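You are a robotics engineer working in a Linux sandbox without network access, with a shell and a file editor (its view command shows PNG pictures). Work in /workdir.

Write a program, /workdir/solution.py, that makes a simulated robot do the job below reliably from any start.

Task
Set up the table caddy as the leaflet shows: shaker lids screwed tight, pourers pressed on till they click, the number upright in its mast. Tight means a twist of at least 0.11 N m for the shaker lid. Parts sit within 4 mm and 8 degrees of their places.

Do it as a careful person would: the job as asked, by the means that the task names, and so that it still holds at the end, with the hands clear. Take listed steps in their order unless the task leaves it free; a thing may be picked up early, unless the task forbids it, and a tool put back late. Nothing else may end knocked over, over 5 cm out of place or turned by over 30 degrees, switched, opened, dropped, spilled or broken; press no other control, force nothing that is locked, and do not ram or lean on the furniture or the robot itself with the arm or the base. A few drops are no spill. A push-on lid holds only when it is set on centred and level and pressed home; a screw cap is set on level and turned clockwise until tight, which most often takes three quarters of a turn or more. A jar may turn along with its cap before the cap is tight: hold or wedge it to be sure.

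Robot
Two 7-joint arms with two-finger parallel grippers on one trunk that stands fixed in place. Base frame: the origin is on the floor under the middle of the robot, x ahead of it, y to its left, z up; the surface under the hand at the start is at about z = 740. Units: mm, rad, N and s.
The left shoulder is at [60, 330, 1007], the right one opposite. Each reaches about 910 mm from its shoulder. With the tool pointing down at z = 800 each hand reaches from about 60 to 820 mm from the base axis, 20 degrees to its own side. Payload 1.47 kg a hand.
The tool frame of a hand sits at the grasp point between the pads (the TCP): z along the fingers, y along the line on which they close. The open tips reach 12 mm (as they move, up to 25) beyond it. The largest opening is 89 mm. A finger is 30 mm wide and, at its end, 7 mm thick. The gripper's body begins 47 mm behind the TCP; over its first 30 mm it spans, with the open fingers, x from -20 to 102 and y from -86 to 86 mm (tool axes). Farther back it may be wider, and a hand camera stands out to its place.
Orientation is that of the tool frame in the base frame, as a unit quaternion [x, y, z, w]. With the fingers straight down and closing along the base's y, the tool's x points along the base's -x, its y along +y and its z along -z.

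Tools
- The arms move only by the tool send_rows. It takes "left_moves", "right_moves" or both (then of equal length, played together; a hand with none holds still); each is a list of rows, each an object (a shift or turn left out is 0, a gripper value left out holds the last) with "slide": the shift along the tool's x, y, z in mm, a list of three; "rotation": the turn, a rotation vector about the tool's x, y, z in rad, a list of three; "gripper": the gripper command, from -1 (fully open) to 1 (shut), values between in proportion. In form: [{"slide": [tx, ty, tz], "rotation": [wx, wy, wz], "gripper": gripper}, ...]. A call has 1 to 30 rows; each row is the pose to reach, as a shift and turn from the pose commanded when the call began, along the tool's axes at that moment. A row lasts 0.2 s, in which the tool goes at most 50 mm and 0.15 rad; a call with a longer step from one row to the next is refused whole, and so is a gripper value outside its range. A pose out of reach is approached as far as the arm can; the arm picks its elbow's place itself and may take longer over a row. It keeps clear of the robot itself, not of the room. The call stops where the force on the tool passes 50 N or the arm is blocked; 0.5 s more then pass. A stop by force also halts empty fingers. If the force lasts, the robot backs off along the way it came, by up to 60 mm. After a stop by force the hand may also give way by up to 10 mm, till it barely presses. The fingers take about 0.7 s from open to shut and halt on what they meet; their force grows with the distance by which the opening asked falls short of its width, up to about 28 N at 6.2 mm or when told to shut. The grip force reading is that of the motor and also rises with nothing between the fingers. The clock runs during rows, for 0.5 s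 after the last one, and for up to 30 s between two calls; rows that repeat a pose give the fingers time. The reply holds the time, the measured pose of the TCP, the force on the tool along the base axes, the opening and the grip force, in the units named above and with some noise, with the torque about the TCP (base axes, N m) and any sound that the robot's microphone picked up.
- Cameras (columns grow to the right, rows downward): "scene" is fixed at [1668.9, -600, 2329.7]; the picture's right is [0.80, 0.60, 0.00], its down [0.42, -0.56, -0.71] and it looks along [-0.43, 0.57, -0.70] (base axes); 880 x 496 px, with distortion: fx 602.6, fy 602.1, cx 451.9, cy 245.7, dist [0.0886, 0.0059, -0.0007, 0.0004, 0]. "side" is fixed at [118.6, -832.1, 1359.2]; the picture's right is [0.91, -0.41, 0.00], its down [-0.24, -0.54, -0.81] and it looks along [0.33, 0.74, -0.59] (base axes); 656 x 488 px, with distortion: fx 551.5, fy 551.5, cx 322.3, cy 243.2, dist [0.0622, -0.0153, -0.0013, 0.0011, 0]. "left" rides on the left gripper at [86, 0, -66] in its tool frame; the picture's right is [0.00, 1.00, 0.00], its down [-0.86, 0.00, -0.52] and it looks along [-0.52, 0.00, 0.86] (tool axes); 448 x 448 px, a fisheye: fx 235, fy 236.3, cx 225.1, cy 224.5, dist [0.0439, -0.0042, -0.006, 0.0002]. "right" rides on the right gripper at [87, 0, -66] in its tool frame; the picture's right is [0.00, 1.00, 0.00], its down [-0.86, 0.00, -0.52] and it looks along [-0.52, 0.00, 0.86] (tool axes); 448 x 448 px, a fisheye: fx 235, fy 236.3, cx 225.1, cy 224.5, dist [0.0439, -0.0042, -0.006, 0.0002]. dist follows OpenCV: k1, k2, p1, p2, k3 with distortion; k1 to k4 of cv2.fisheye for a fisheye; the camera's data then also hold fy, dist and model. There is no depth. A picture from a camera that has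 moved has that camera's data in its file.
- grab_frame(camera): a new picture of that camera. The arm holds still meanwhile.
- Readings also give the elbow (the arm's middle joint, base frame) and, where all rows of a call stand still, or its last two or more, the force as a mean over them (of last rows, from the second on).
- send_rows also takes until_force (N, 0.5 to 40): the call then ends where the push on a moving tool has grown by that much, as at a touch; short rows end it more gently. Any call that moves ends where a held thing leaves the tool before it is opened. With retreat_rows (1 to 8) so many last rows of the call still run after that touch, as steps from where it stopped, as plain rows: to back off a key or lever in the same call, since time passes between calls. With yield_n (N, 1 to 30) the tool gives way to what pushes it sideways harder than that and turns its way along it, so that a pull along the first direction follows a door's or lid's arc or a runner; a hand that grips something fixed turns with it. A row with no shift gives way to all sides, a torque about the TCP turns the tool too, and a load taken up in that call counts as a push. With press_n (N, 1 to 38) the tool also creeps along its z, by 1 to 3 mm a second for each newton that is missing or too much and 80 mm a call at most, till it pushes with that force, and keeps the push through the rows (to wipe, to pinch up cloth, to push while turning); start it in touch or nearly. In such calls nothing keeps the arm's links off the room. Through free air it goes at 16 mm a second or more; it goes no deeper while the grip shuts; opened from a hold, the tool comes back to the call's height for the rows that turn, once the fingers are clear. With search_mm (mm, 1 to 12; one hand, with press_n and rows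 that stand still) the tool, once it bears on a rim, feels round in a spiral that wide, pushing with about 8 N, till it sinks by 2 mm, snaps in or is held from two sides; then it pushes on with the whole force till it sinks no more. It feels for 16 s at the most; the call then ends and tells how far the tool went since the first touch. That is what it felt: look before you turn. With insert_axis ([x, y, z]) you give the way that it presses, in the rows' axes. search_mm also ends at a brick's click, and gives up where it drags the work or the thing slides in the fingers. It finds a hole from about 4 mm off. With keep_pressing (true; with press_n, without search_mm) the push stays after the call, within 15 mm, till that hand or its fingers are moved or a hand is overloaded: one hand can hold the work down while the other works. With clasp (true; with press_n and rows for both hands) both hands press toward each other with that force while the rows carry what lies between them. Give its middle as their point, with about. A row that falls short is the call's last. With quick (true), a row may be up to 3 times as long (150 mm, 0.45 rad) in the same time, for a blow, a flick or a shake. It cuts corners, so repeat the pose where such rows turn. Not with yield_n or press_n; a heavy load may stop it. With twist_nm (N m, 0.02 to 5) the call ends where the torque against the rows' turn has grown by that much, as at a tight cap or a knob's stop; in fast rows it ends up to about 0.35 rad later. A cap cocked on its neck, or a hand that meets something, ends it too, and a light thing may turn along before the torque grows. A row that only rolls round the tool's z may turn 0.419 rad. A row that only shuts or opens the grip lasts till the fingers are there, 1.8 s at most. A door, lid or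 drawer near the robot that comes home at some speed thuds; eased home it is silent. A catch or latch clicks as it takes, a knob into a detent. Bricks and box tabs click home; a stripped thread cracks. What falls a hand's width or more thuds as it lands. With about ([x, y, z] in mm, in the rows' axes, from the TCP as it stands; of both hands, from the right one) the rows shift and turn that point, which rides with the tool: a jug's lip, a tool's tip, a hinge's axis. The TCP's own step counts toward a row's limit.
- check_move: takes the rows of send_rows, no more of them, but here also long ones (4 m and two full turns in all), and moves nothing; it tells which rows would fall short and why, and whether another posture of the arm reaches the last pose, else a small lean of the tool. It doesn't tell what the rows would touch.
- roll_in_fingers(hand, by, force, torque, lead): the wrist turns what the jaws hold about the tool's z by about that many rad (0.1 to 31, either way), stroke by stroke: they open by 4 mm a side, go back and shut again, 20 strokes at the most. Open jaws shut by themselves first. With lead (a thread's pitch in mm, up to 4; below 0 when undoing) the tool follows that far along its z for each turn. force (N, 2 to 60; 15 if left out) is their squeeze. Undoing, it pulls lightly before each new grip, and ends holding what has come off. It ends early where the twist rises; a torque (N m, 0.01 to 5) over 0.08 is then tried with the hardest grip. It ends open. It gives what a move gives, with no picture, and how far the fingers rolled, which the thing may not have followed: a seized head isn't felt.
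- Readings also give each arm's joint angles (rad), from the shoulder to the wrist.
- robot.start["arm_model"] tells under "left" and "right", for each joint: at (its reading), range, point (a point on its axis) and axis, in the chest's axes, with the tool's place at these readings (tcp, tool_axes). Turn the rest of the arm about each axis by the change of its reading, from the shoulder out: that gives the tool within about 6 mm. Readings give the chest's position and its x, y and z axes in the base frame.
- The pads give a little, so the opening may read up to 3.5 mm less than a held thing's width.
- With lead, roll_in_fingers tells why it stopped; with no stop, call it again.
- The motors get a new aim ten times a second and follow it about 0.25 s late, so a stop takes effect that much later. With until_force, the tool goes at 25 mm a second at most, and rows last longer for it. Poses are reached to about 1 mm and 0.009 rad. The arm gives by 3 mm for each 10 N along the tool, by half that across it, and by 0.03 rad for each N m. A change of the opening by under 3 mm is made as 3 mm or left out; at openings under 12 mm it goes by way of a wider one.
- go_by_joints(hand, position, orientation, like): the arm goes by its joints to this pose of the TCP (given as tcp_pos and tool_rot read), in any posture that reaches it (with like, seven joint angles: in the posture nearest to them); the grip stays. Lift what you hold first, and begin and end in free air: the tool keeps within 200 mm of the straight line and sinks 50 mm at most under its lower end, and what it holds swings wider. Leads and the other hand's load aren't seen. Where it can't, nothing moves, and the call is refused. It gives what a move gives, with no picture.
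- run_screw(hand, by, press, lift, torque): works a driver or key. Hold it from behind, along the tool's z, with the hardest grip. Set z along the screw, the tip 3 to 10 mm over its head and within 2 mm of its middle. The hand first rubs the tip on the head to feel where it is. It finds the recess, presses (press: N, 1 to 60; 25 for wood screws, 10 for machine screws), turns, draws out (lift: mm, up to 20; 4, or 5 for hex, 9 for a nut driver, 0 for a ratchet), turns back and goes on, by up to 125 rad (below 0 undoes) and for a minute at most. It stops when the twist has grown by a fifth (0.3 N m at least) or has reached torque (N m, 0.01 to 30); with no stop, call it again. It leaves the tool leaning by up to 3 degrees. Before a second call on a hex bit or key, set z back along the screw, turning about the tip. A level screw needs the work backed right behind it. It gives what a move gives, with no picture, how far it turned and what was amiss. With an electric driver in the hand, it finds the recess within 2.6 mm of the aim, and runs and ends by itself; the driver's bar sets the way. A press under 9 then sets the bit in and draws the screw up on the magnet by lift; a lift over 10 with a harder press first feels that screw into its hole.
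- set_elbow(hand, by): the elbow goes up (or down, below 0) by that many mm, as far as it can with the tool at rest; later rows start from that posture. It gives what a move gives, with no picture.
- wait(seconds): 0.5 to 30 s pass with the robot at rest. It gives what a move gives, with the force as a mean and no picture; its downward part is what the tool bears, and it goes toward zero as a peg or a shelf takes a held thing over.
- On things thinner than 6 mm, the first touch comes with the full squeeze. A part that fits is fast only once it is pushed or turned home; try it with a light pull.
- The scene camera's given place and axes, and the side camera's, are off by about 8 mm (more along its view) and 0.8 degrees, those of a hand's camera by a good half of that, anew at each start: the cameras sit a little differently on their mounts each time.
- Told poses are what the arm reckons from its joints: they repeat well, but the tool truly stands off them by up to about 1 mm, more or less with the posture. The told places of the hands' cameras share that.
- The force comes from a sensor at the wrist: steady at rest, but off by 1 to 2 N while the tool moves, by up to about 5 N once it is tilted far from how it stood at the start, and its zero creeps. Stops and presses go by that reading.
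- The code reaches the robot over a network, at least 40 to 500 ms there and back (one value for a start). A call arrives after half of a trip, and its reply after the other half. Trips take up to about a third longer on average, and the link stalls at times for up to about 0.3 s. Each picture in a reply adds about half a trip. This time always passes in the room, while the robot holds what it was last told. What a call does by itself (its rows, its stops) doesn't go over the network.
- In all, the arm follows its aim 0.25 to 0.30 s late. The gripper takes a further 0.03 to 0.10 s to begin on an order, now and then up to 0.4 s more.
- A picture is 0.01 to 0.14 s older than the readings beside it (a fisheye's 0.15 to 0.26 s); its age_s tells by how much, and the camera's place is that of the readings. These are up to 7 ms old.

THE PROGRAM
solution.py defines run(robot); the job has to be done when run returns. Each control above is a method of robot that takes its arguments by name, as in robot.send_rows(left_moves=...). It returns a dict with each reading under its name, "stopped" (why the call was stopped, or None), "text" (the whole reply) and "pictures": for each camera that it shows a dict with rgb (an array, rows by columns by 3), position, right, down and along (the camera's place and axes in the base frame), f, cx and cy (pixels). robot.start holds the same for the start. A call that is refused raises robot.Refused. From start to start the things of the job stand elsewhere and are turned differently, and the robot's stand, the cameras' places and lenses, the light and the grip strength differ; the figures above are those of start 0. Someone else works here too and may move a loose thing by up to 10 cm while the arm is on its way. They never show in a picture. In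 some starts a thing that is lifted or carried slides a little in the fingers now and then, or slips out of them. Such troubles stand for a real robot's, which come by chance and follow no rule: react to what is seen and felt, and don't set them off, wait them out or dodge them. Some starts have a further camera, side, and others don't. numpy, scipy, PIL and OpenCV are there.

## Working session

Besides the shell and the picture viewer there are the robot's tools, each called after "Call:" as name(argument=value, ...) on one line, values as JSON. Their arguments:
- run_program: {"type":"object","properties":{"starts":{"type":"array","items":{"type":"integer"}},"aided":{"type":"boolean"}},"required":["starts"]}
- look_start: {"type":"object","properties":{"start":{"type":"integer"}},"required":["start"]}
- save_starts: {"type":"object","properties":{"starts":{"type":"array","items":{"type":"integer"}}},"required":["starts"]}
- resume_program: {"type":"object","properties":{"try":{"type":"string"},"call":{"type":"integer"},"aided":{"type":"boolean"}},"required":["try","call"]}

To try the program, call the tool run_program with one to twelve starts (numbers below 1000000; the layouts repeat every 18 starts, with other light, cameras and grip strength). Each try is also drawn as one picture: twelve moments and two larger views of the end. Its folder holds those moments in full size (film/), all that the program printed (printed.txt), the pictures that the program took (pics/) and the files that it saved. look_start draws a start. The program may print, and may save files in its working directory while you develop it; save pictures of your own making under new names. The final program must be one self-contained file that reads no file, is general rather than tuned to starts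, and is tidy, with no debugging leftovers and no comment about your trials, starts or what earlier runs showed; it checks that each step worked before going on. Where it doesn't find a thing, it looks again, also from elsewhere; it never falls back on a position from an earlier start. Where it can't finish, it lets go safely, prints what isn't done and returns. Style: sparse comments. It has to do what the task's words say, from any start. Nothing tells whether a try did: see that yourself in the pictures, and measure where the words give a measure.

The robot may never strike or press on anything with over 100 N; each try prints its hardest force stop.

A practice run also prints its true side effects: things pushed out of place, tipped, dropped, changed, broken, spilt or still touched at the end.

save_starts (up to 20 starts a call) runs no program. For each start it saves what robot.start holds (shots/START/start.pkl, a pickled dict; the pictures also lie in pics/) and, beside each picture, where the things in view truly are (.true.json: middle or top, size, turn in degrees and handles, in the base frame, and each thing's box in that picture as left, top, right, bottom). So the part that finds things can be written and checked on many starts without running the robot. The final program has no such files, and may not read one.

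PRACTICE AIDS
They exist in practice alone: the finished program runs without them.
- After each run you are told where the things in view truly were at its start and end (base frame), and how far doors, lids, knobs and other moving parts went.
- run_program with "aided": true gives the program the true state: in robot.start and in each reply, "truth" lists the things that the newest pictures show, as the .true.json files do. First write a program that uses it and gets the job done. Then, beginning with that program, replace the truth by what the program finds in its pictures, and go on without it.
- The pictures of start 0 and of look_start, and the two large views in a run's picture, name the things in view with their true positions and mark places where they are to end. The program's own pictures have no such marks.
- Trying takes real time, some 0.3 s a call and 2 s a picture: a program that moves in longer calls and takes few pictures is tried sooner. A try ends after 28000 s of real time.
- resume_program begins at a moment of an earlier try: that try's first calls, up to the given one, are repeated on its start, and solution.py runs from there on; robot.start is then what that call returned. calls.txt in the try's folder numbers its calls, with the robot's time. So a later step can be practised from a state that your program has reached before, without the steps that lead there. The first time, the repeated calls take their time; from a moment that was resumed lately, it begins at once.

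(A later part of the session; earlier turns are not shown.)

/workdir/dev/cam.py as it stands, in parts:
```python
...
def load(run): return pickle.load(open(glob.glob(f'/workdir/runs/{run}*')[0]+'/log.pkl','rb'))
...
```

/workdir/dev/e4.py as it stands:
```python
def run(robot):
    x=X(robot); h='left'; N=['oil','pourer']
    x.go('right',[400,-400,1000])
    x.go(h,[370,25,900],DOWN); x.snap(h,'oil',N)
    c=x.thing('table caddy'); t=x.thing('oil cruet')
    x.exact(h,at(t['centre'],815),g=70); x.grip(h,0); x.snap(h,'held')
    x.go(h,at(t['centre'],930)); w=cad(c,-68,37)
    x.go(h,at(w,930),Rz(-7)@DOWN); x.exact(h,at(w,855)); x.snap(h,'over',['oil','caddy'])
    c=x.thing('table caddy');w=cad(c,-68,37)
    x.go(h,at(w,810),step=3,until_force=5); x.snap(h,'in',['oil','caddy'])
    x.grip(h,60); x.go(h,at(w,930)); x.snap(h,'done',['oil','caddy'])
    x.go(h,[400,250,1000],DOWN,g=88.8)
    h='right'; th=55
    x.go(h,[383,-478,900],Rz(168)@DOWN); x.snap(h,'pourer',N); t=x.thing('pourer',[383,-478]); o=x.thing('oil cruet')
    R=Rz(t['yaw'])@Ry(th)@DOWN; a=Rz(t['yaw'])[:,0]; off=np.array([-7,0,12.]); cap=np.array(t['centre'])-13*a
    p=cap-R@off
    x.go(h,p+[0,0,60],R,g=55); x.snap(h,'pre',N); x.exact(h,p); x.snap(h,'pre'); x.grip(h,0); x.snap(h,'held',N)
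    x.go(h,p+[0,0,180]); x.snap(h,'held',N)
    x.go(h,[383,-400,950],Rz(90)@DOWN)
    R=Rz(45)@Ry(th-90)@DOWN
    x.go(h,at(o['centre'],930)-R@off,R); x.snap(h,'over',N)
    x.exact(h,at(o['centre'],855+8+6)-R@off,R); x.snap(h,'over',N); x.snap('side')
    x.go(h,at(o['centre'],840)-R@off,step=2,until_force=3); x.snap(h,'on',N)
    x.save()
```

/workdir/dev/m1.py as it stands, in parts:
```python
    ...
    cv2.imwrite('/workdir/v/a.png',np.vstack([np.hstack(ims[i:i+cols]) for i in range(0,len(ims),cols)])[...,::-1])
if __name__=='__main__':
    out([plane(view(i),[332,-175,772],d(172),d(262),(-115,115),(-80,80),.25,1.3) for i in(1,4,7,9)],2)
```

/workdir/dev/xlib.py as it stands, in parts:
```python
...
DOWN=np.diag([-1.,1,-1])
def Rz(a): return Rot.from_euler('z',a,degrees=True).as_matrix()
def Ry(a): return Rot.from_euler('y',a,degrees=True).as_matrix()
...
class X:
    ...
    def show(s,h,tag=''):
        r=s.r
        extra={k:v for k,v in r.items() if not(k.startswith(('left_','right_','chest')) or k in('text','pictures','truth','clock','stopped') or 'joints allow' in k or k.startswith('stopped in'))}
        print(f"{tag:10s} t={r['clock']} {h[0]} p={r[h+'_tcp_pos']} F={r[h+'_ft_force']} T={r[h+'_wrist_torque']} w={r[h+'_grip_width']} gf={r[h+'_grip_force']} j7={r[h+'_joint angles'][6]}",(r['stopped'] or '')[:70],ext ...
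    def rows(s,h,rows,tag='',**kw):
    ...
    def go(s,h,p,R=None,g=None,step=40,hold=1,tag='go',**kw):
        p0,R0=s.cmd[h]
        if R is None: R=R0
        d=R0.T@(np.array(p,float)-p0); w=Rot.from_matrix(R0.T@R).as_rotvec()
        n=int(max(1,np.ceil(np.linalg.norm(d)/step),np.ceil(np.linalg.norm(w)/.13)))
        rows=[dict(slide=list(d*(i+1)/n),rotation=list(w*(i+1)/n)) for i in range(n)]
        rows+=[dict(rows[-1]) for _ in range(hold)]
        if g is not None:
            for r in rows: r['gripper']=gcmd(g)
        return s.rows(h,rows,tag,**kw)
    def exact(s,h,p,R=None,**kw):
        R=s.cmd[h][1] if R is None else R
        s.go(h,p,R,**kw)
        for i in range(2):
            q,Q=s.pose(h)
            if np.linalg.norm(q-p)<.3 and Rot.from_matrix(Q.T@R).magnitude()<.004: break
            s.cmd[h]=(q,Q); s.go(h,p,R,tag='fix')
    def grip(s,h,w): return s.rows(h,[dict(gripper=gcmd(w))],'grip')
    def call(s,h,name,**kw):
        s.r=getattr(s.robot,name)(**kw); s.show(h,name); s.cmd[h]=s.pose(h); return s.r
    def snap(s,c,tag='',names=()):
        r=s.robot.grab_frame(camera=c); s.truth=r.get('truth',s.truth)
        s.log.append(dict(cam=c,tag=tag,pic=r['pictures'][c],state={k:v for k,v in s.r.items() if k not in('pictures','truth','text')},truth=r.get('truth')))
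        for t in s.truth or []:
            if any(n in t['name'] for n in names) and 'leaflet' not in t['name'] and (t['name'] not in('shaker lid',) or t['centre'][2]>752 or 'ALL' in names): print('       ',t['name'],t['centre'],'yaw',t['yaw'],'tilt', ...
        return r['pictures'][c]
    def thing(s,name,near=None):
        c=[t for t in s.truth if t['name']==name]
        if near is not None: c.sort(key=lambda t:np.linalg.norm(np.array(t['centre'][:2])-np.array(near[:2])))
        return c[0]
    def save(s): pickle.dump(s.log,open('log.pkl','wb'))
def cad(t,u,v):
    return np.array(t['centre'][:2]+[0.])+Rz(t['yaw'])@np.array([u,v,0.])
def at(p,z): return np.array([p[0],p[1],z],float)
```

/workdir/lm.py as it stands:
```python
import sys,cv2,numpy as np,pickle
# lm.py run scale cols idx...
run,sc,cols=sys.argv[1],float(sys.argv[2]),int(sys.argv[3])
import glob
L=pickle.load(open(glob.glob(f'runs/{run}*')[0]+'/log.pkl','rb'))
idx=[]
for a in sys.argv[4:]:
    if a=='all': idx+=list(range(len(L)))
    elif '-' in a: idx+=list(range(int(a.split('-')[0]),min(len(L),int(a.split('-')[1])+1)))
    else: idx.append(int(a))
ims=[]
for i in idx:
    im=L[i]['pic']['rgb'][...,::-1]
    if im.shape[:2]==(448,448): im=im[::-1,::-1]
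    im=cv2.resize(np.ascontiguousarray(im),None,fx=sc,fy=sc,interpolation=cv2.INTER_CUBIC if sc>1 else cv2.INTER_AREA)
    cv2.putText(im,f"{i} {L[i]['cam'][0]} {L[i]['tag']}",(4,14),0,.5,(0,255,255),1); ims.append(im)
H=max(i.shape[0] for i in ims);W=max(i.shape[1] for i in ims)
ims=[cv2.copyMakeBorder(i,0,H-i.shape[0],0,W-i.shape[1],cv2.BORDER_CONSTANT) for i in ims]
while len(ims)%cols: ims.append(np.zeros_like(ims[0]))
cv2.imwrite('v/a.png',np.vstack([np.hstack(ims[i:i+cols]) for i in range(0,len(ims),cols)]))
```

```bash
cd /workdir && python lm.py 004 1.3 3 38-42 && cat > dev/plot_layouts.py <<'E'
import json,glob,pickle,numpy as np,cv2
def things(s):
    seen={}
    for f in glob.glob(f'/workdir/shots/{s}/pics/*.true.json'):
        for t in json.load(open(f))['things']: seen[(t['name'],tuple(t['centre']))]=t
    return list(seen.values())
if __name__=='__main__':
    S=.3; ims=[]
    for s in range(18):
        im=np.full((int(850*S),int(1150*S),3),255,np.uint8)
        f=lambda x,y:(int((500-y)*S),int((1050-x)*S))
        for sh in(330,-330): cv2.circle(im,f(60,sh),int(720*S),(200,200,200),1)
        for t in things(s):
            n=t['name'];c=t['centre'];z=t['size'];a=np.radians(t['yaw'])
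            col={'che':(120,200,220),'chi':(0,0,255),'her':(0,160,0),'oil':(0,200,255),'vin':(60,0,100),'sha':(150,150,150),'pou':(0,0,0)}.get(n[:3],(200,100,0))
            if 'shaker' in n or 'cruet' in n: cv2.circle(im,f(*c[:2]),int(z[0]/2*S),col,-1)
            else:
                if n=='pourer': z=[42,30]
                P=[f(c[0]+u*z[0]/2*np.cos(a)-v*z[1]/2*np.sin(a),c[1]+u*z[0]/2*np.sin(a)+v*z[1]/2*np.cos(a)) for u,v in((1,1),(1,-1),(-1,-1),(-1,1))]
                cv2.polylines(im,[np.array(P)],True,col,1)
                if n in('table caddy','pourer'): 
                    d=(np.cos(a),np.sin(a)) if n=='pourer' else (-np.sin(a),np.cos(a)); cv2.line(im,f(*c[:2]),f(c[0]+50*d[0],c[1]+50*d[1]),col,1)
        cv2.putText(im,str(s),(5,15),0,.5,(0,0,0)); cv2.rectangle(im,(0,0),(im.shape[1]-1,im.shape[0]-1),(0,0,0)); ims.append(im)
    cv2.imwrite('/workdir/v/layouts.png',np.vstack([np.hstack(ims[i:i+4]+[ims[0]*0]*(4-len(ims[i:i+4]))) for i in range(0,18,4)]))
E
python dev/plot_layouts.py
```

```text
(no output)
```

View /workdir/v/a.png

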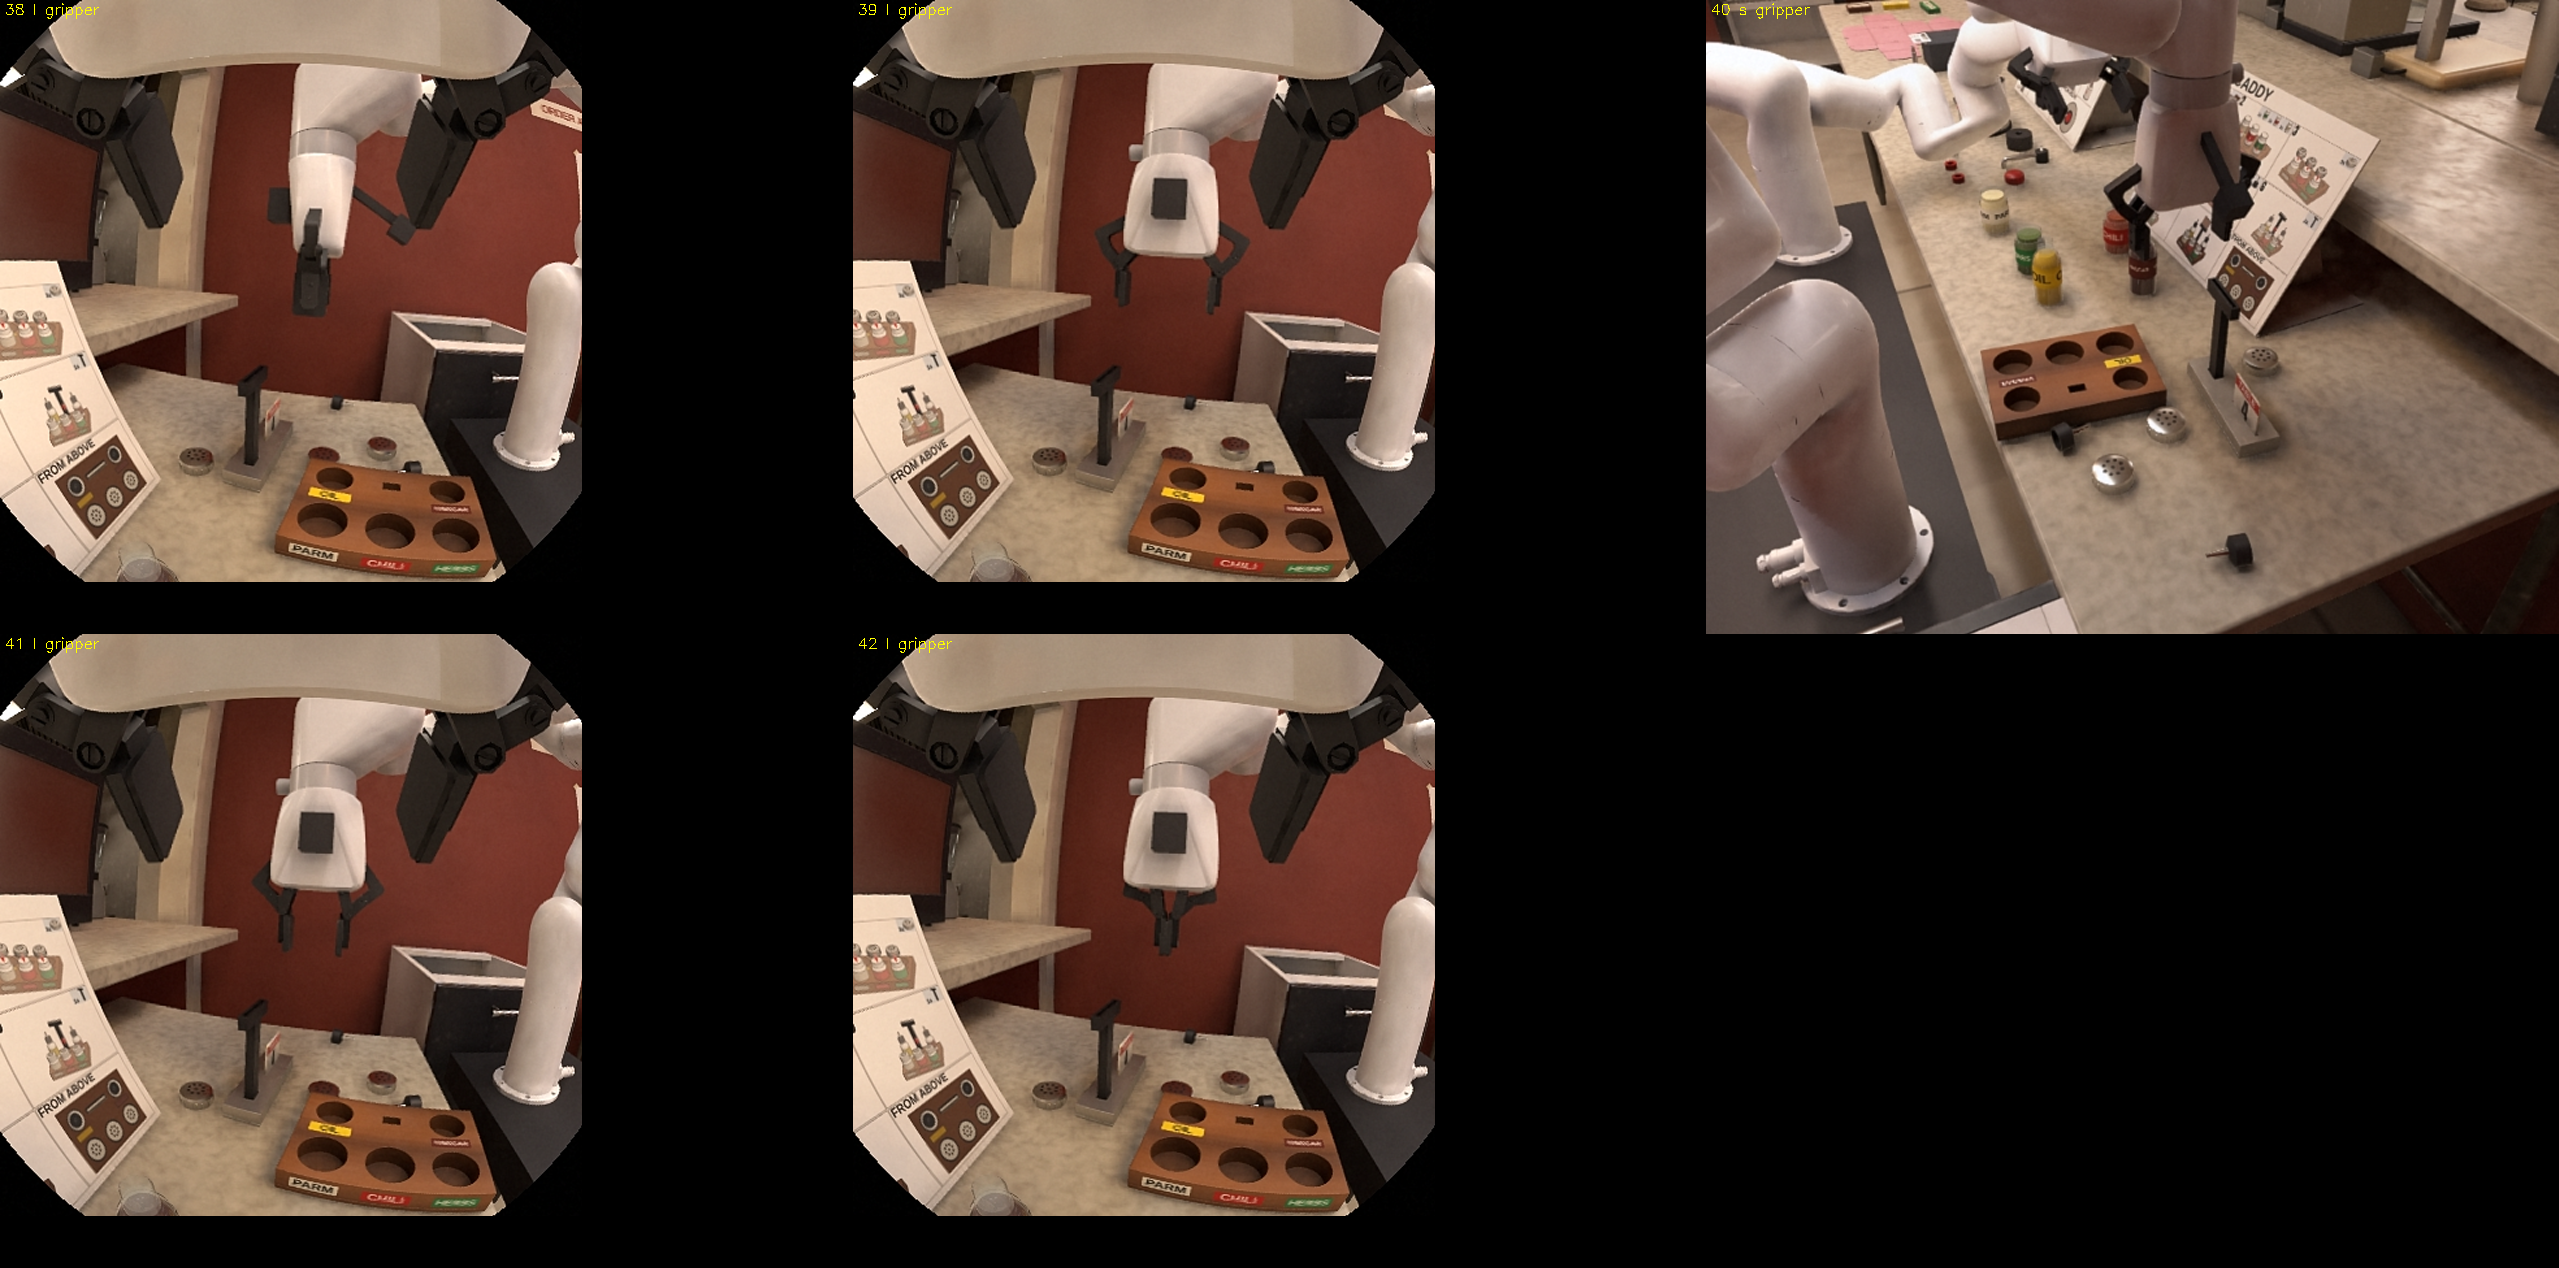

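View /workdir/v/layouts.png

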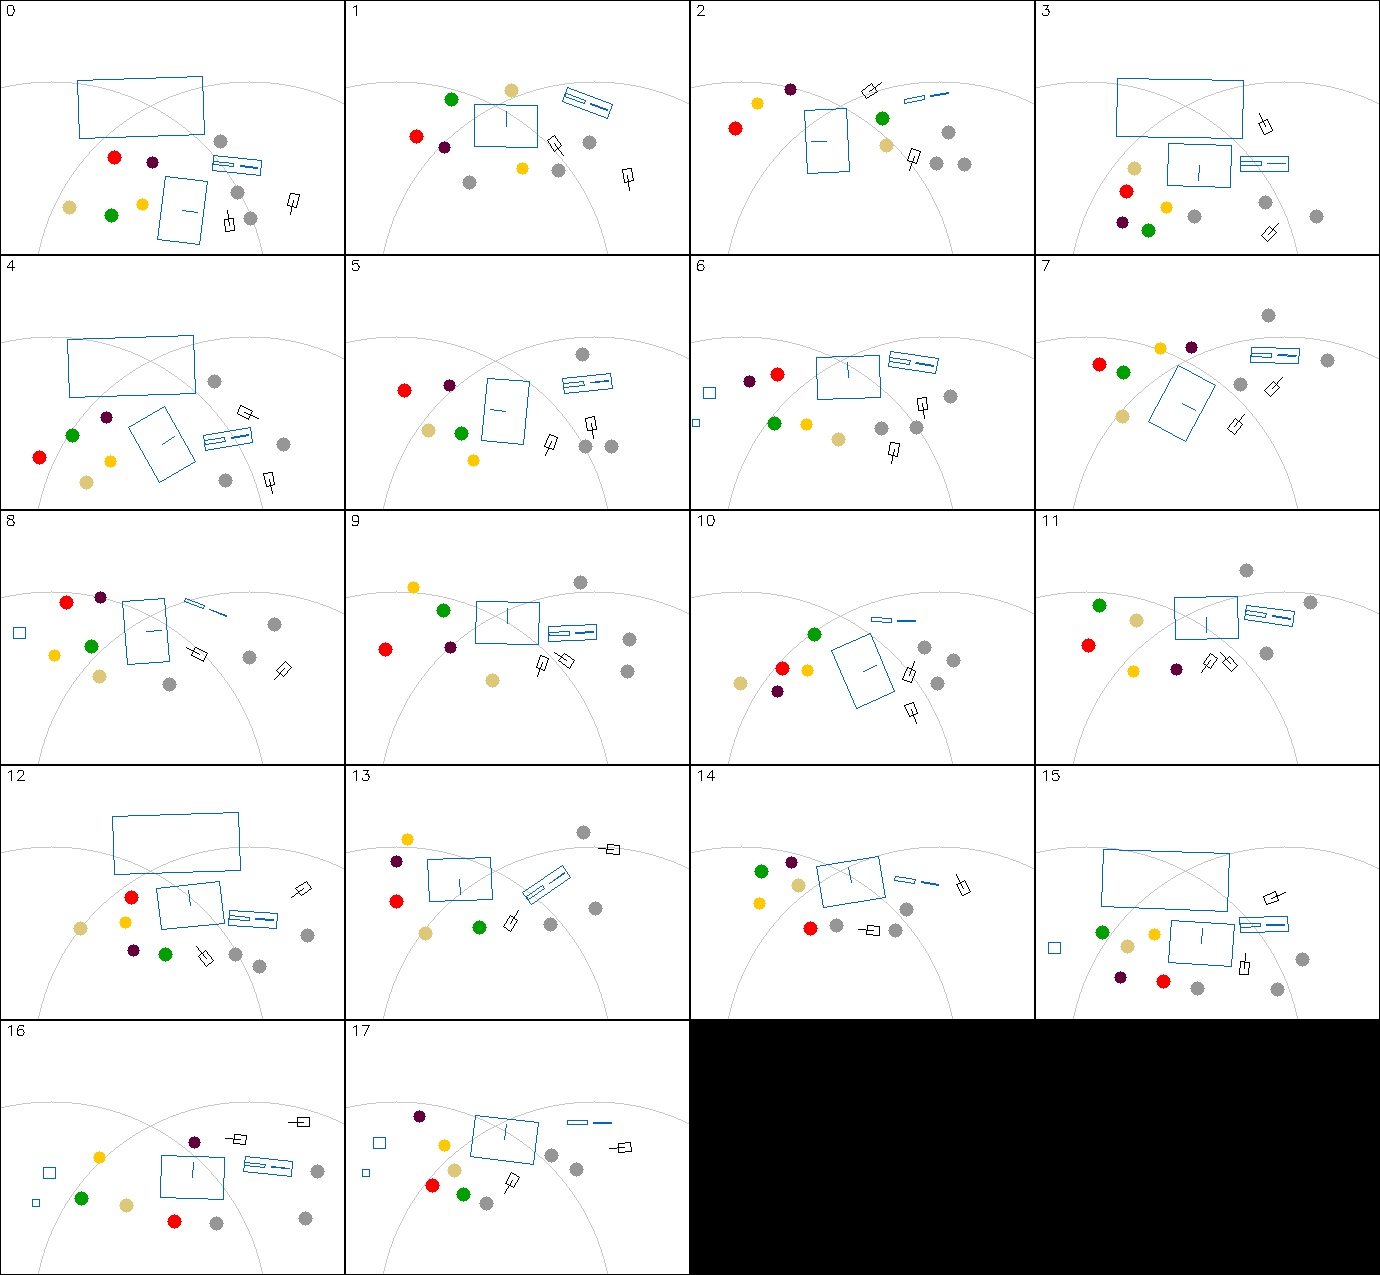

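```bash
cd /workdir && python - <<'E'
s=open('dev/xlib.py').read()
s=s.replace("""        rows=[dict(slide=list(d*(i+1)/n)""","""        if n>28:
            s.go(h,p0+R0@d*27/n,R0@Rot.from_rotvec(w*27/n).as_matrix(),g,step,0,tag,**kw)
            return s.r if s.r['stopped'] else s.go(h,p,R,g,step,hold,tag,**kw)
        rows=[dict(slide=list(d*(i+1)/n)""")
s=s.replace("j7={r[h+'_joint angles'][6]}","q={np.array(r[h+'_joint angles'])}")
s+='''
def O(yaw,lean=0): return Rz(yaw)@Ry(-lean)@np.diag([1.,-1,-1])
'''
open('dev/xlib.py','w').write(s)
E
cat > dev/e5.py <<'E'
def run(robot):
    x=X(robot)
    try: body(x)
    finally: x.save()
def body(x):
    h='left'; N=['oil','pourer']
    x.go('right',[400,-400,1000])
    x.go(h,[370,25,900],DOWN); x.snap(h,'oil',N)
    c=x.thing('table caddy'); t=x.thing('oil cruet')
    x.exact(h,at(t['centre'],815),g=70); x.grip(h,0); x.snap(h,'held')
    x.go(h,at(t['centre'],930)); w=cad(c,-68,37)
    x.go(h,at(w,930),Rz(-7)@DOWN); x.snap(h,'over',['oil','caddy'])
    c=x.thing('table caddy');w=cad(c,-68,37); x.exact(h,at(w,855))
    x.go(h,at(w,810),step=3,until_force=5); x.snap(h,'in',['oil','caddy'])
    x.grip(h,60); x.go(h,at(w,930)); x.snap(h,'done',['oil','caddy'])
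    x.go(h,[400,300,1000],DOWN,g=88.8)
    h='right'
    x.go(h,[383,-478,900],O(-90)); x.go(h,[383,-478,900],O(-12));x.snap(h,'pourer',N); t=x.thing('pourer',[383,-478])
    a=Rz(t['yaw'])[:,0]; cap=np.array(t['centre'])-13*a
    x.exact(h,at(cap,768),O(t['yaw']+180),g=50); x.snap(h,'pre'); x.grip(h,0); x.snap(h,'held',N)
    x.go(h,at(cap,830)); x.go(h,[450,-470,830],O(90)); x.go(h,[450,-470,775]); x.go(h,[450,-470,760],step=2,until_force=2); x.grip(h,50); x.go(h,[450,-470,830]); x.snap(h,'staged',N)
    x.call(h,'wait',seconds=3); x.snap(h,'staged',N)
    t=x.thing('pourer',[450,-470]); o=x.thing('oil cruet',[400,-150]) if any(k['name']=='oil cruet' for k in x.truth) else dict(centre=w)
    R=O(t['yaw']+180,55); a=Rz(t['yaw'])[:,0]; off=np.array([-7,0,12.]); cap=np.array(t['centre'])-13*a
    p=cap-R@off
    x.go(h,p+[0,0,60],R,g=55); x.snap(h,'pre',N); x.exact(h,p); x.snap(h,'pre'); x.grip(h,0); x.snap(h,'held',N)
    x.go(h,p+[0,0,200]); x.snap(h,'held',N)
    x.go(h,[420,-350,970],O(120,0))
    x.go(h,[420,-300,970],O(180,-35)); x.snap(h,'held',N)
    R=O(180,-35)
    x.go(h,at(w,900)-R@off,R); x.snap(h,'over',N); o=x.thing('oil cruet')
    x.exact(h,at(o['centre'],855+8+6)-R@off,R); x.snap(h,'over',N); x.snap('side')
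    x.go(h,at(o['centre'],840)-R@off,step=2,until_force=3); x.snap(h,'on',N); x.snap('side')
E
cat dev/xlib.py dev/e5.py > solution.py
```

```text
(no output)
```

Call:
run_program(starts=[0], aided=true)

```text
start 0: the program ran to its end; ended at 91 s after 59 calls; force stops 1, the hardest at 50 N; side effects: tc oil is still touched; picture: runs/010_start0/film.png
truly, at the start (base frame, mm): table caddy middle [349.0, -108.0, 756.0], turned 173.0 degrees; cheese shaker middle [357.0, 268.0, 777.0], turned 34.0 degrees; chili shaker middle [524.0, 119.0, 777.0], turned 66.0 degrees; herb shaker middle [332.0, 129.0, 777.0], turned -65.0 degrees; oil cruet middle [370.0, 25.0, 793.0], turned 67.0 degrees; vinegar cruet middle [510.0, -9.0, 793.0], turned -47.0 degrees; number mast middle [503.0, -245.0, 815.0], turned -96.0 degrees; table number card middle [494.0, -330.0, 776.0], turned -96.0 degrees; shaker lid middle [322.0, -335.0, 749.0], turned -35.0 degrees; shaker lid middle [577.0, -235.0, 749.0], turned 84.0 degrees; shaker lid middle [410.0, -291.0, 749.0], turned -101.0 degrees; pourer middle [300.0, -265.0, 755.0], turned 7.0 degrees; pourer middle [383.0, -478.0, 755.0], turned 168.0 degrees; caddy leaflet middle [692.0, 30.0, 873.0], turned -88.0 degrees; number holder middle [499.0, -290.0, 751.0], turned -96.0 degrees
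truly, at the end (base frame, mm): table caddy middle [349.0, -108.0, 756.0], turned 173.0 degrees; cheese shaker middle [357.0, 268.0, 777.0], turned 34.0 degrees; chili shaker middle [524.0, 119.0, 777.0], turned 66.0 degrees; herb shaker middle [332.0, 129.0, 777.0], turned -65.0 degrees; oil cruet middle [413.0, -152.0, 802.0], turned 60.0 degrees; vinegar cruet middle [510.0, -9.0, 793.0], turned -47.0 degrees; number mast middle [503.0, -245.0, 815.0], turned -96.0 degrees; table number card middle [494.0, -330.0, 776.0], turned -96.0 degrees; shaker lid middle [322.0, -335.0, 749.0], turned -35.0 degrees; shaker lid middle [577.0, -235.0, 749.0], turned 84.0 degrees; shaker lid middle [410.0, -291.0, 749.0], turned -101.0 degrees; pourer middle [300.0, -265.0, 755.0], turned 7.0 degrees; pourer middle [353.0, -358.0, 761.0], turned 98.0 degrees; number holder middle [499.0, -290.0, 751.0], turned -96.0 degrees; pump knob middle [440.0, 435.0, 751.0], turned -90.0 degrees; portion collar middle [340.0, 480.0, 746.0], turned -90.0 degrees
53  2.3  -3.05] stopped in row 6 (right hand): the held thing left the tool; the comma {'heard': 'thud'}
        oil cruet [413.0, -153.0, 801.0] yaw 60.0 tilt 0 [748.0, 855.0]
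        pourer [300.0, -265.0, 755.0] yaw 7.0 tilt 90 [740.0, 770.0]
        pourer [353.0, -358.0, 761.0] yaw 98.0 tilt 0 [740.0, 782.0]
go         t=76.7 r p=[420.0, -349.5, 970.4] F=[0.1, 0.1, 0.3] T=[-0.04, 0.03, 0.0] w=0.0 gf=22.8 q=[-1.09 -0.62  0.88  2.37  0.5   1.24 -2.58]  
go         t=79.8 r p=[419.9, -299.6, 970.0] F=[-0.2, -0.1, 0.5] T=[0.0, 0.04, 0.01] w=0.0 gf=22.7 q=[ 0.01 -0.8   0.12  2.94  0.05  0.39 -3.06]  
        oil cruet [413.0, -153.0, 801.0] yaw 60.0 tilt 0 [748.0, 855.0]
        pourer [300.0, -265.0, 755.0] yaw 7.0 tilt 90 [740.0, 770.0]
        pourer [353.0, -358.0, 761.0] yaw 98.0 tilt 0 [740.0, 782.0]
go         t=82.5 r p=[399.1, -152.0, 905.4] F=[0.0, -0.3, 0.2] T=[0.02, 0.03, 0.03] w=0.0 gf=22.4 q=[ 0.01 -0.55  0.62  2.9  -0.19  0.2  -2.33]  
        oil cruet [413.0, -153.0, 801.0] yaw 60.0 tilt 0 [748.0, 855.0]
        pourer [300.0, -265.0, 755.0] yaw 7.0 tilt 90 [740.0, 770.0]
        pourer [353.0, -358.0, 761.0] yaw 98.0 tilt 0 [740.0, 782.0]
go         t=84.3 r p=[401.3, -152.8, 882.3] F=[-0.6, -0.3, 1.1] T=[-0.01, 0.04, 0.01] w=0.0 gf=22.1 q=[-0.13 -0.49  0.74  2.92 -0.25  0.1  -2.26] stopped in row 2 (right hand): the force on the tool passed its limit  {'stops so far': '1, the hardest at 50 N'}
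fix        t=85.6 r p=[401.8, -151.2, 882.6] F=[-2.7, -2.6, 16.3] T=[-0.13, 0.06, 0.01] w=0.0 gf=22.3 q=[-0.15 -0.49  0.76  2.92 -0.26  0.08 -2.24]  {'stops so far': '1, the hardest at 50 N'}
fix        t=86.9 r p=[402.6, -150.8, 882.3] F=[-6.8, -6.2, 33.8] T=[-0.22, 0.15, 0.01] w=0.0 gf=22.0 q=[-0.15 -0.49  0.76  2.92 -0.27  0.08 -2.24]  {'stops so far': '1, the hardest at 50 N'}
        oil cruet [414.0, -152.0, 802.0] yaw 60.0 tilt 2 [748.0, 856.0]
        pourer [300.0, -265.0, 755.0] yaw 7.0 tilt 90 [740.0, 770.0]
        pourer [353.0, -358.0, 761.0] yaw 98.0 tilt 0 [740.0, 782.0]
go         t=89.5 r p=[403.3, -150.7, 883.3] F=[-1.1, -0.7, 3.6] T=[-0.03, 0.05, 0.0] w=0.0 gf=23.2 q=[-0.15 -0.49  0.76  2.92 -0.28  0.07 -2.23] stopped in row 3 (right hand): the force on the tool changed by as muc {'stops so far': '1, the hardest at 50 N'}
        oil cruet [413.0, -152.0, 802.0] yaw 60.0 tilt 1 [748.0, 856.0]
        pourer [300.0, -265.0, 755.0] yaw 7.0 tilt 90 [740.0, 770.0]
        pourer [353.0, -358.0, 761.0] yaw 98.0 tilt 0 [740.0, 782.0]
```

```bash
cd /workdir && sed -n 28,75p runs/010_start0/printed.txt | cut -c1-260; python lm.py 010 0.8 5 4-13
```

```text
go         t=37.4 r p=[395.9, -479.8, 768.1] F=[-0.1, 0.0, 0.0] T=[-0.02, -0.01, 0.0] w=49.9 gf=0.0 q=[-0.63  0.09  0.2   2.62 -0.05  0.43 -0.17]  
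fix        t=38.7 r p=[395.5, -481.3, 768.1] F=[0.0, 0.2, 0.1] T=[-0.05, 0.01, 0.01] w=49.9 gf=0.0 q=[-0.63  0.09  0.2   2.62 -0.05  0.43 -0.18]  
fix        t=40.1 r p=[396.4, -480.7, 768.1] F=[-0.1, -0.1, 0.2] T=[0.0, -0.01, 0.01] w=49.9 gf=0.0 q=[-0.63  0.1   0.2   2.61 -0.04  0.44 -0.18]  
grip       t=42.1 r p=[396.3, -480.7, 768.1] F=[-0.1, 0.0, 0.2] T=[-0.01, -0.02, 0.0] w=29.7 gf=27.8 q=[-0.63  0.1   0.2   2.62 -0.04  0.44 -0.18]  
        oil cruet [413.0, -153.0, 801.0] yaw 60.0 tilt 0 [748.0, 855.0]
        pourer [300.0, -265.0, 755.0] yaw 7.0 tilt 90 [740.0, 770.0]
        pourer [383.0, -477.0, 755.0] yaw -102.0 tilt 90 [740.0, 770.0]
go         t=44.1 r p=[395.9, -481.2, 830.1] F=[0.0, 0.5, -0.1] T=[-0.08, 0.0, 0.0] w=29.7 gf=27.7 q=[-0.62 -0.09  0.2   2.58  0.04  0.65 -0.24]  
go         t=48.0 r p=[450.5, -469.9, 829.4] F=[0.0, -0.1, 0.1] T=[0.0, 0.01, -0.01] w=29.7 gf=28.0 q=[-0.53  0.05  0.18  2.43 -0.    0.67 -1.91]  
go         t=49.5 r p=[450.1, -470.3, 775.0] F=[-0.1, 0.1, 0.0] T=[-0.02, -0.01, 0.0] w=29.7 gf=27.9 q=[-0.52  0.19  0.17  2.45 -0.05  0.5  -1.88]  
go         t=51.5 r p=[450.5, -470.3, 767.9] F=[0.0, -0.1, 0.4] T=[-0.01, -0.02, 0.01] w=29.7 gf=27.4 q=[-0.59  0.22  0.23  2.45 -0.09  0.48 -1.85] stopped in row 6 (right hand): the force on the tool changed by as muc 
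grip       t=52.8 r p=[450.5, -470.3, 767.9] F=[0.0, -0.2, 0.1] T=[0.02, 0.01, 0.0] w=49.7 gf=0.1 q=[-0.59  0.22  0.23  2.45 -0.09  0.48 -1.85]  
go         t=54.3 r p=[450.3, -469.1, 830.0] F=[0.1, 0.4, 0.1] T=[-0.08, 0.03, 0.0] w=49.7 gf=0.0 q=[-0.6   0.04  0.25  2.43 -0.01  0.67 -1.9 ]  
        oil cruet [413.0, -153.0, 801.0] yaw 60.0 tilt 0 [748.0, 855.0]
        pourer [300.0, -265.0, 755.0] yaw 7.0 tilt 90 [740.0, 770.0]
        pourer [453.0, -483.0, 755.0] yaw 0.0 tilt 90 [738.0, 772.0]
wait       t=58.7 r p=[450.2, -469.2, 829.7] F=[0.1, 0.0, 0.1] T=[-0.02, 0.02, 0.01] w=49.7 gf=0.1 q=[-0.6   0.05  0.25  2.43 -0.01  0.67 -1.9 ]  
        oil cruet [413.0, -153.0, 801.0] yaw 60.0 tilt 0 [748.0, 855.0]
        pourer [300.0, -265.0, 755.0] yaw 7.0 tilt 90 [740.0, 770.0]
        pourer [453.0, -483.0, 755.0] yaw 0.0 tilt 90 [738.0, 772.0]
go         t=63.1 r p=[445.1, -483.2, 828.2] F=[0.1, 0.0, 0.0] T=[-0.01, 0.02, 0.0] w=54.7 gf=0.0 q=[-0.72  0.91  0.67  1.42 -0.54  1.98 -3.06]  
        oil cruet [413.0, -153.0, 801.0] yaw 60.0 tilt 0 [748.0, 855.0]
        pourer [300.0, -265.0, 755.0] yaw 7.0 tilt 90 [740.0, 770.0]
        pourer [453.0, -483.0, 755.0] yaw 0.0 tilt 90 [738.0, 772.0]
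go         t=65.2 r p=[445.1, -483.1, 768.1] F=[0.0, 0.0, 0.1] T=[0.0, 0.01, -0.01] w=54.7 gf=0.0 q=[-0.69  1.01  0.63  1.41 -0.57  1.89 -3.04]  
fix        t=66.4 r p=[446.6, -483.4, 767.4] F=[-0.1, 0.1, -0.1] T=[-0.02, 0.01, 0.02] w=54.7 gf=0.0 q=[-0.69  1.02  0.63  1.4  -0.58  1.89 -3.04]  
fix        t=67.9 r p=[446.0, -482.6, 767.6] F=[0.0, 0.6, -0.3] T=[-0.06, 0.04, 0.08] w=54.7 gf=0.0 q=[-0.69  1.02  0.63  1.41 -0.57  1.89 -3.04]  
grip       t=70.4 r p=[445.2, -483.3, 767.3] F=[-0.2, 0.2, -0.1] T=[-0.03, 0.01, 0.02] w=41.6 gf=28.3 q=[-0.69  1.02  0.63  1.41 -0.57  1.89 -3.04]  
        oil cruet [413.0, -153.0, 801.0] yaw 60.0 tilt 0 [748.0, 855.0]
        pourer [300.0, -265.0, 755.0] yaw 7.0 tilt 90 [740.0, 770.0]
        pourer [453.0, -483.0, 755.0] yaw -3.0 tilt 90 [738.0, 772.0]
go         t=72.8 r p=[445.4, -483.2, 967.1] F=[-0.3, -0.1, 0.0] T=[-0.02, 0.0, 0.0] w=0.0 gf=22.1 q=[-0.79  0.81  0.87  1.26 -0.53  2.3  -3.05] stopped in row 6 (right hand): the held thing left the tool; the comma {'heard': 'thud'}
        oil cruet [413.0, -153.0, 801.0] yaw 60.0 tilt 0 [748.0, 855.0]
        pourer [300.0, -265.0, 755.0] yaw 7.0 tilt 90 [740.0, 770.0]
        pourer [353.0, -358.0, 761.0] yaw 98.0 tilt 0 [740.0, 782.0]
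go         t=76.7 r p=[420.0, -349.5, 970.4] F=[0.1, 0.1, 0.3] T=[-0.04, 0.03, 0.0] w=0.0 gf=22.8 q=[-1.09 -0.62  0.88  2.37  0.5   1.24 -2.58]  
go         t=79.8 r p=[419.9, -299.6, 970.0] F=[-0.2, -0.1, 0.5] T=[0.0, 0.04, 0.01] w=0.0 gf=22.7 q=[ 0.01 -0.8   0.12  2.94  0.05  0.39 -3.06]  
        oil cruet [413.0, -153.0, 801.0] yaw 60.0 tilt 0 [748.0, 855.0]
        pourer [300.0, -265.0, 755.0] yaw 7.0 tilt 90 [740.0, 770.0]
        pourer [353.0, -358.0, 761.0] yaw 98.0 tilt 0 [740.0, 782.0]
go         t=82.5 r p=[399.1, -152.0, 905.4] F=[0.0, -0.3, 0.2] T=[0.02, 0.03, 0.03] w=0.0 gf=22.4 q=[ 0.01 -0.55  0.62  2.9  -0.19  0.2  -2.33]  
        oil cruet [413.0, -153.0, 801.0] yaw 60.0 tilt 0 [748.0, 855.0]
        pourer [300.0, -265.0, 755.0] yaw 7.0 tilt 90 [740.0, 770.0]
        pourer [353.0, -358.0, 761.0] yaw 98.0 tilt 0 [740.0, 782.0]
go         t=84.3 r p=[401.3, -152.8, 882.3] F=[-0.6, -0.3, 1.1] T=[-0.01, 0.04, 0.01] w=0.0 gf=22.1 q=[-0.13 -0.49  0.74  2.92 -0.25  0.1  -2.26] stopped in row 2 (right hand): the force on the tool passed its limit  {'stops so far': '1, the hardest at 50 N'}
fix        t=85.6 r p=[401.8, -151.2, 882.6] F=[-2.7, -2.6, 16.3] T=[-0.13, 0.06, 0.01] w=0.0 gf=22.3 q=[-0.15 -0.49  0.76  2.92 -0.26  0.08 -2.24]  {'stops so far': '1, the hardest at 50 N'}
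fix        t=86.9 r p=[402.6, -150.8, 882.3] F=[-6.8, -6.2, 33.8] T=[-0.22, 0.15, 0.01] w=0.0 gf=22.0 q=[-0.15 -0.49  0.76  2.92 -0.27  0.08 -2.24]  {'stops so far': '1, the hardest at 50 N'}
        oil cruet [414.0, -152.0, 802.0] yaw 60.0 tilt 2 [748.0, 856.0]
```

View /workdir/v/a.png

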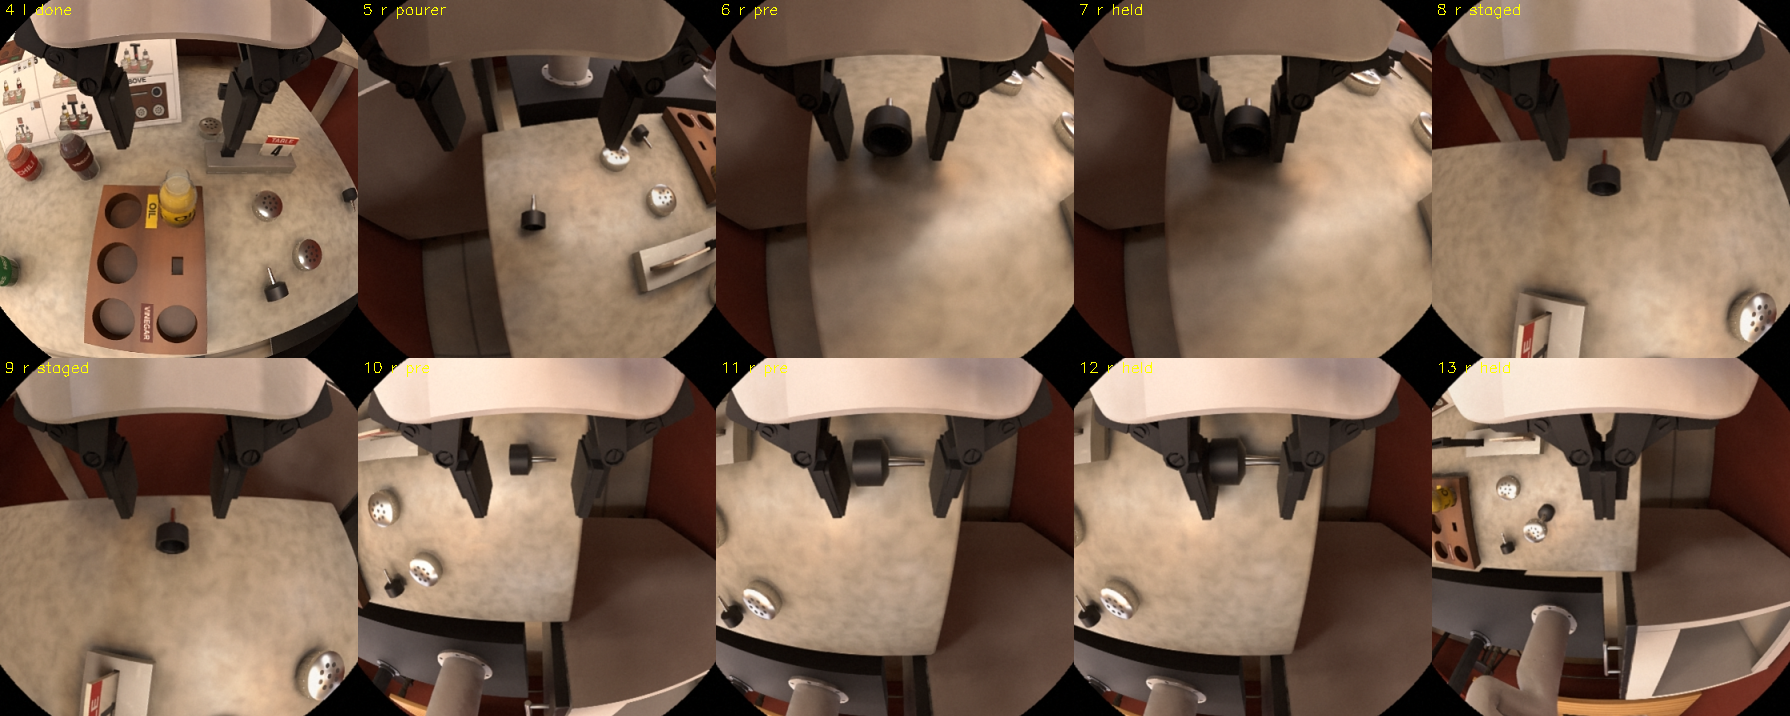

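```bash
cd /workdir && sed -n 30,44p runs/010_start0/calls.txt; cat > dev/e6.py <<'E'
def run(robot):
    x=X(robot)
    try: body(x)
    finally: x.save()
def body(x):
    h='right'; N=['oil','pourer']
    x.snap(h,'staged',N); t=x.thing('pourer',[450,-470]); w=np.array([413,-153.]); yaw=-90
    R=O(yaw+180,55); a=Rz(yaw)[:,0]; off=np.array([-7,0,12.]); cap=np.array(t['centre'])-13*a
    p=cap-R@off
    x.go(h,p+[0,0,60],R,g=55); x.snap(h,'pre',N); x.exact(h,p); x.snap(h,'pre'); x.grip(h,0); x.snap(h,'held',N)
    x.go(h,p+[0,0,200]); x.snap(h,'held',N)
    R=O(-70,-35)
    x.go(h,[420,-350,970],O(10,0))
    x.go(h,[420,-300,970],R); x.snap(h,'held',N)
    x.go(h,at(w,900)-R@off,R); x.snap(h,'over',N); o=x.thing('oil cruet')
    x.exact(h,at(o['centre'],855+8+6)-R@off,R); x.snap(h,'over',N); x.snap('side')
    x.go(h,at(o['centre'],840)-R@off,step=2,until_force=3); x.snap(h,'on',N); x.snap('side')
E
cat dev/xlib.py dev/e6.py > solution.py
```

```text
30 49.5 s send_rows
31 51.5 s send_rows
32 52.8 s send_rows
33 54.3 s send_rows
34 54.7 s grab_frame
35 58.7 s wait
36 59.0 s grab_frame
37 63.1 s send_rows
38 63.5 s grab_frame
39 65.2 s send_rows
40 66.4 s send_rows
41 67.9 s send_rows
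42 68.2 s grab_frame
43 70.4 s send_rows
44 70.8 s grab_frame
```

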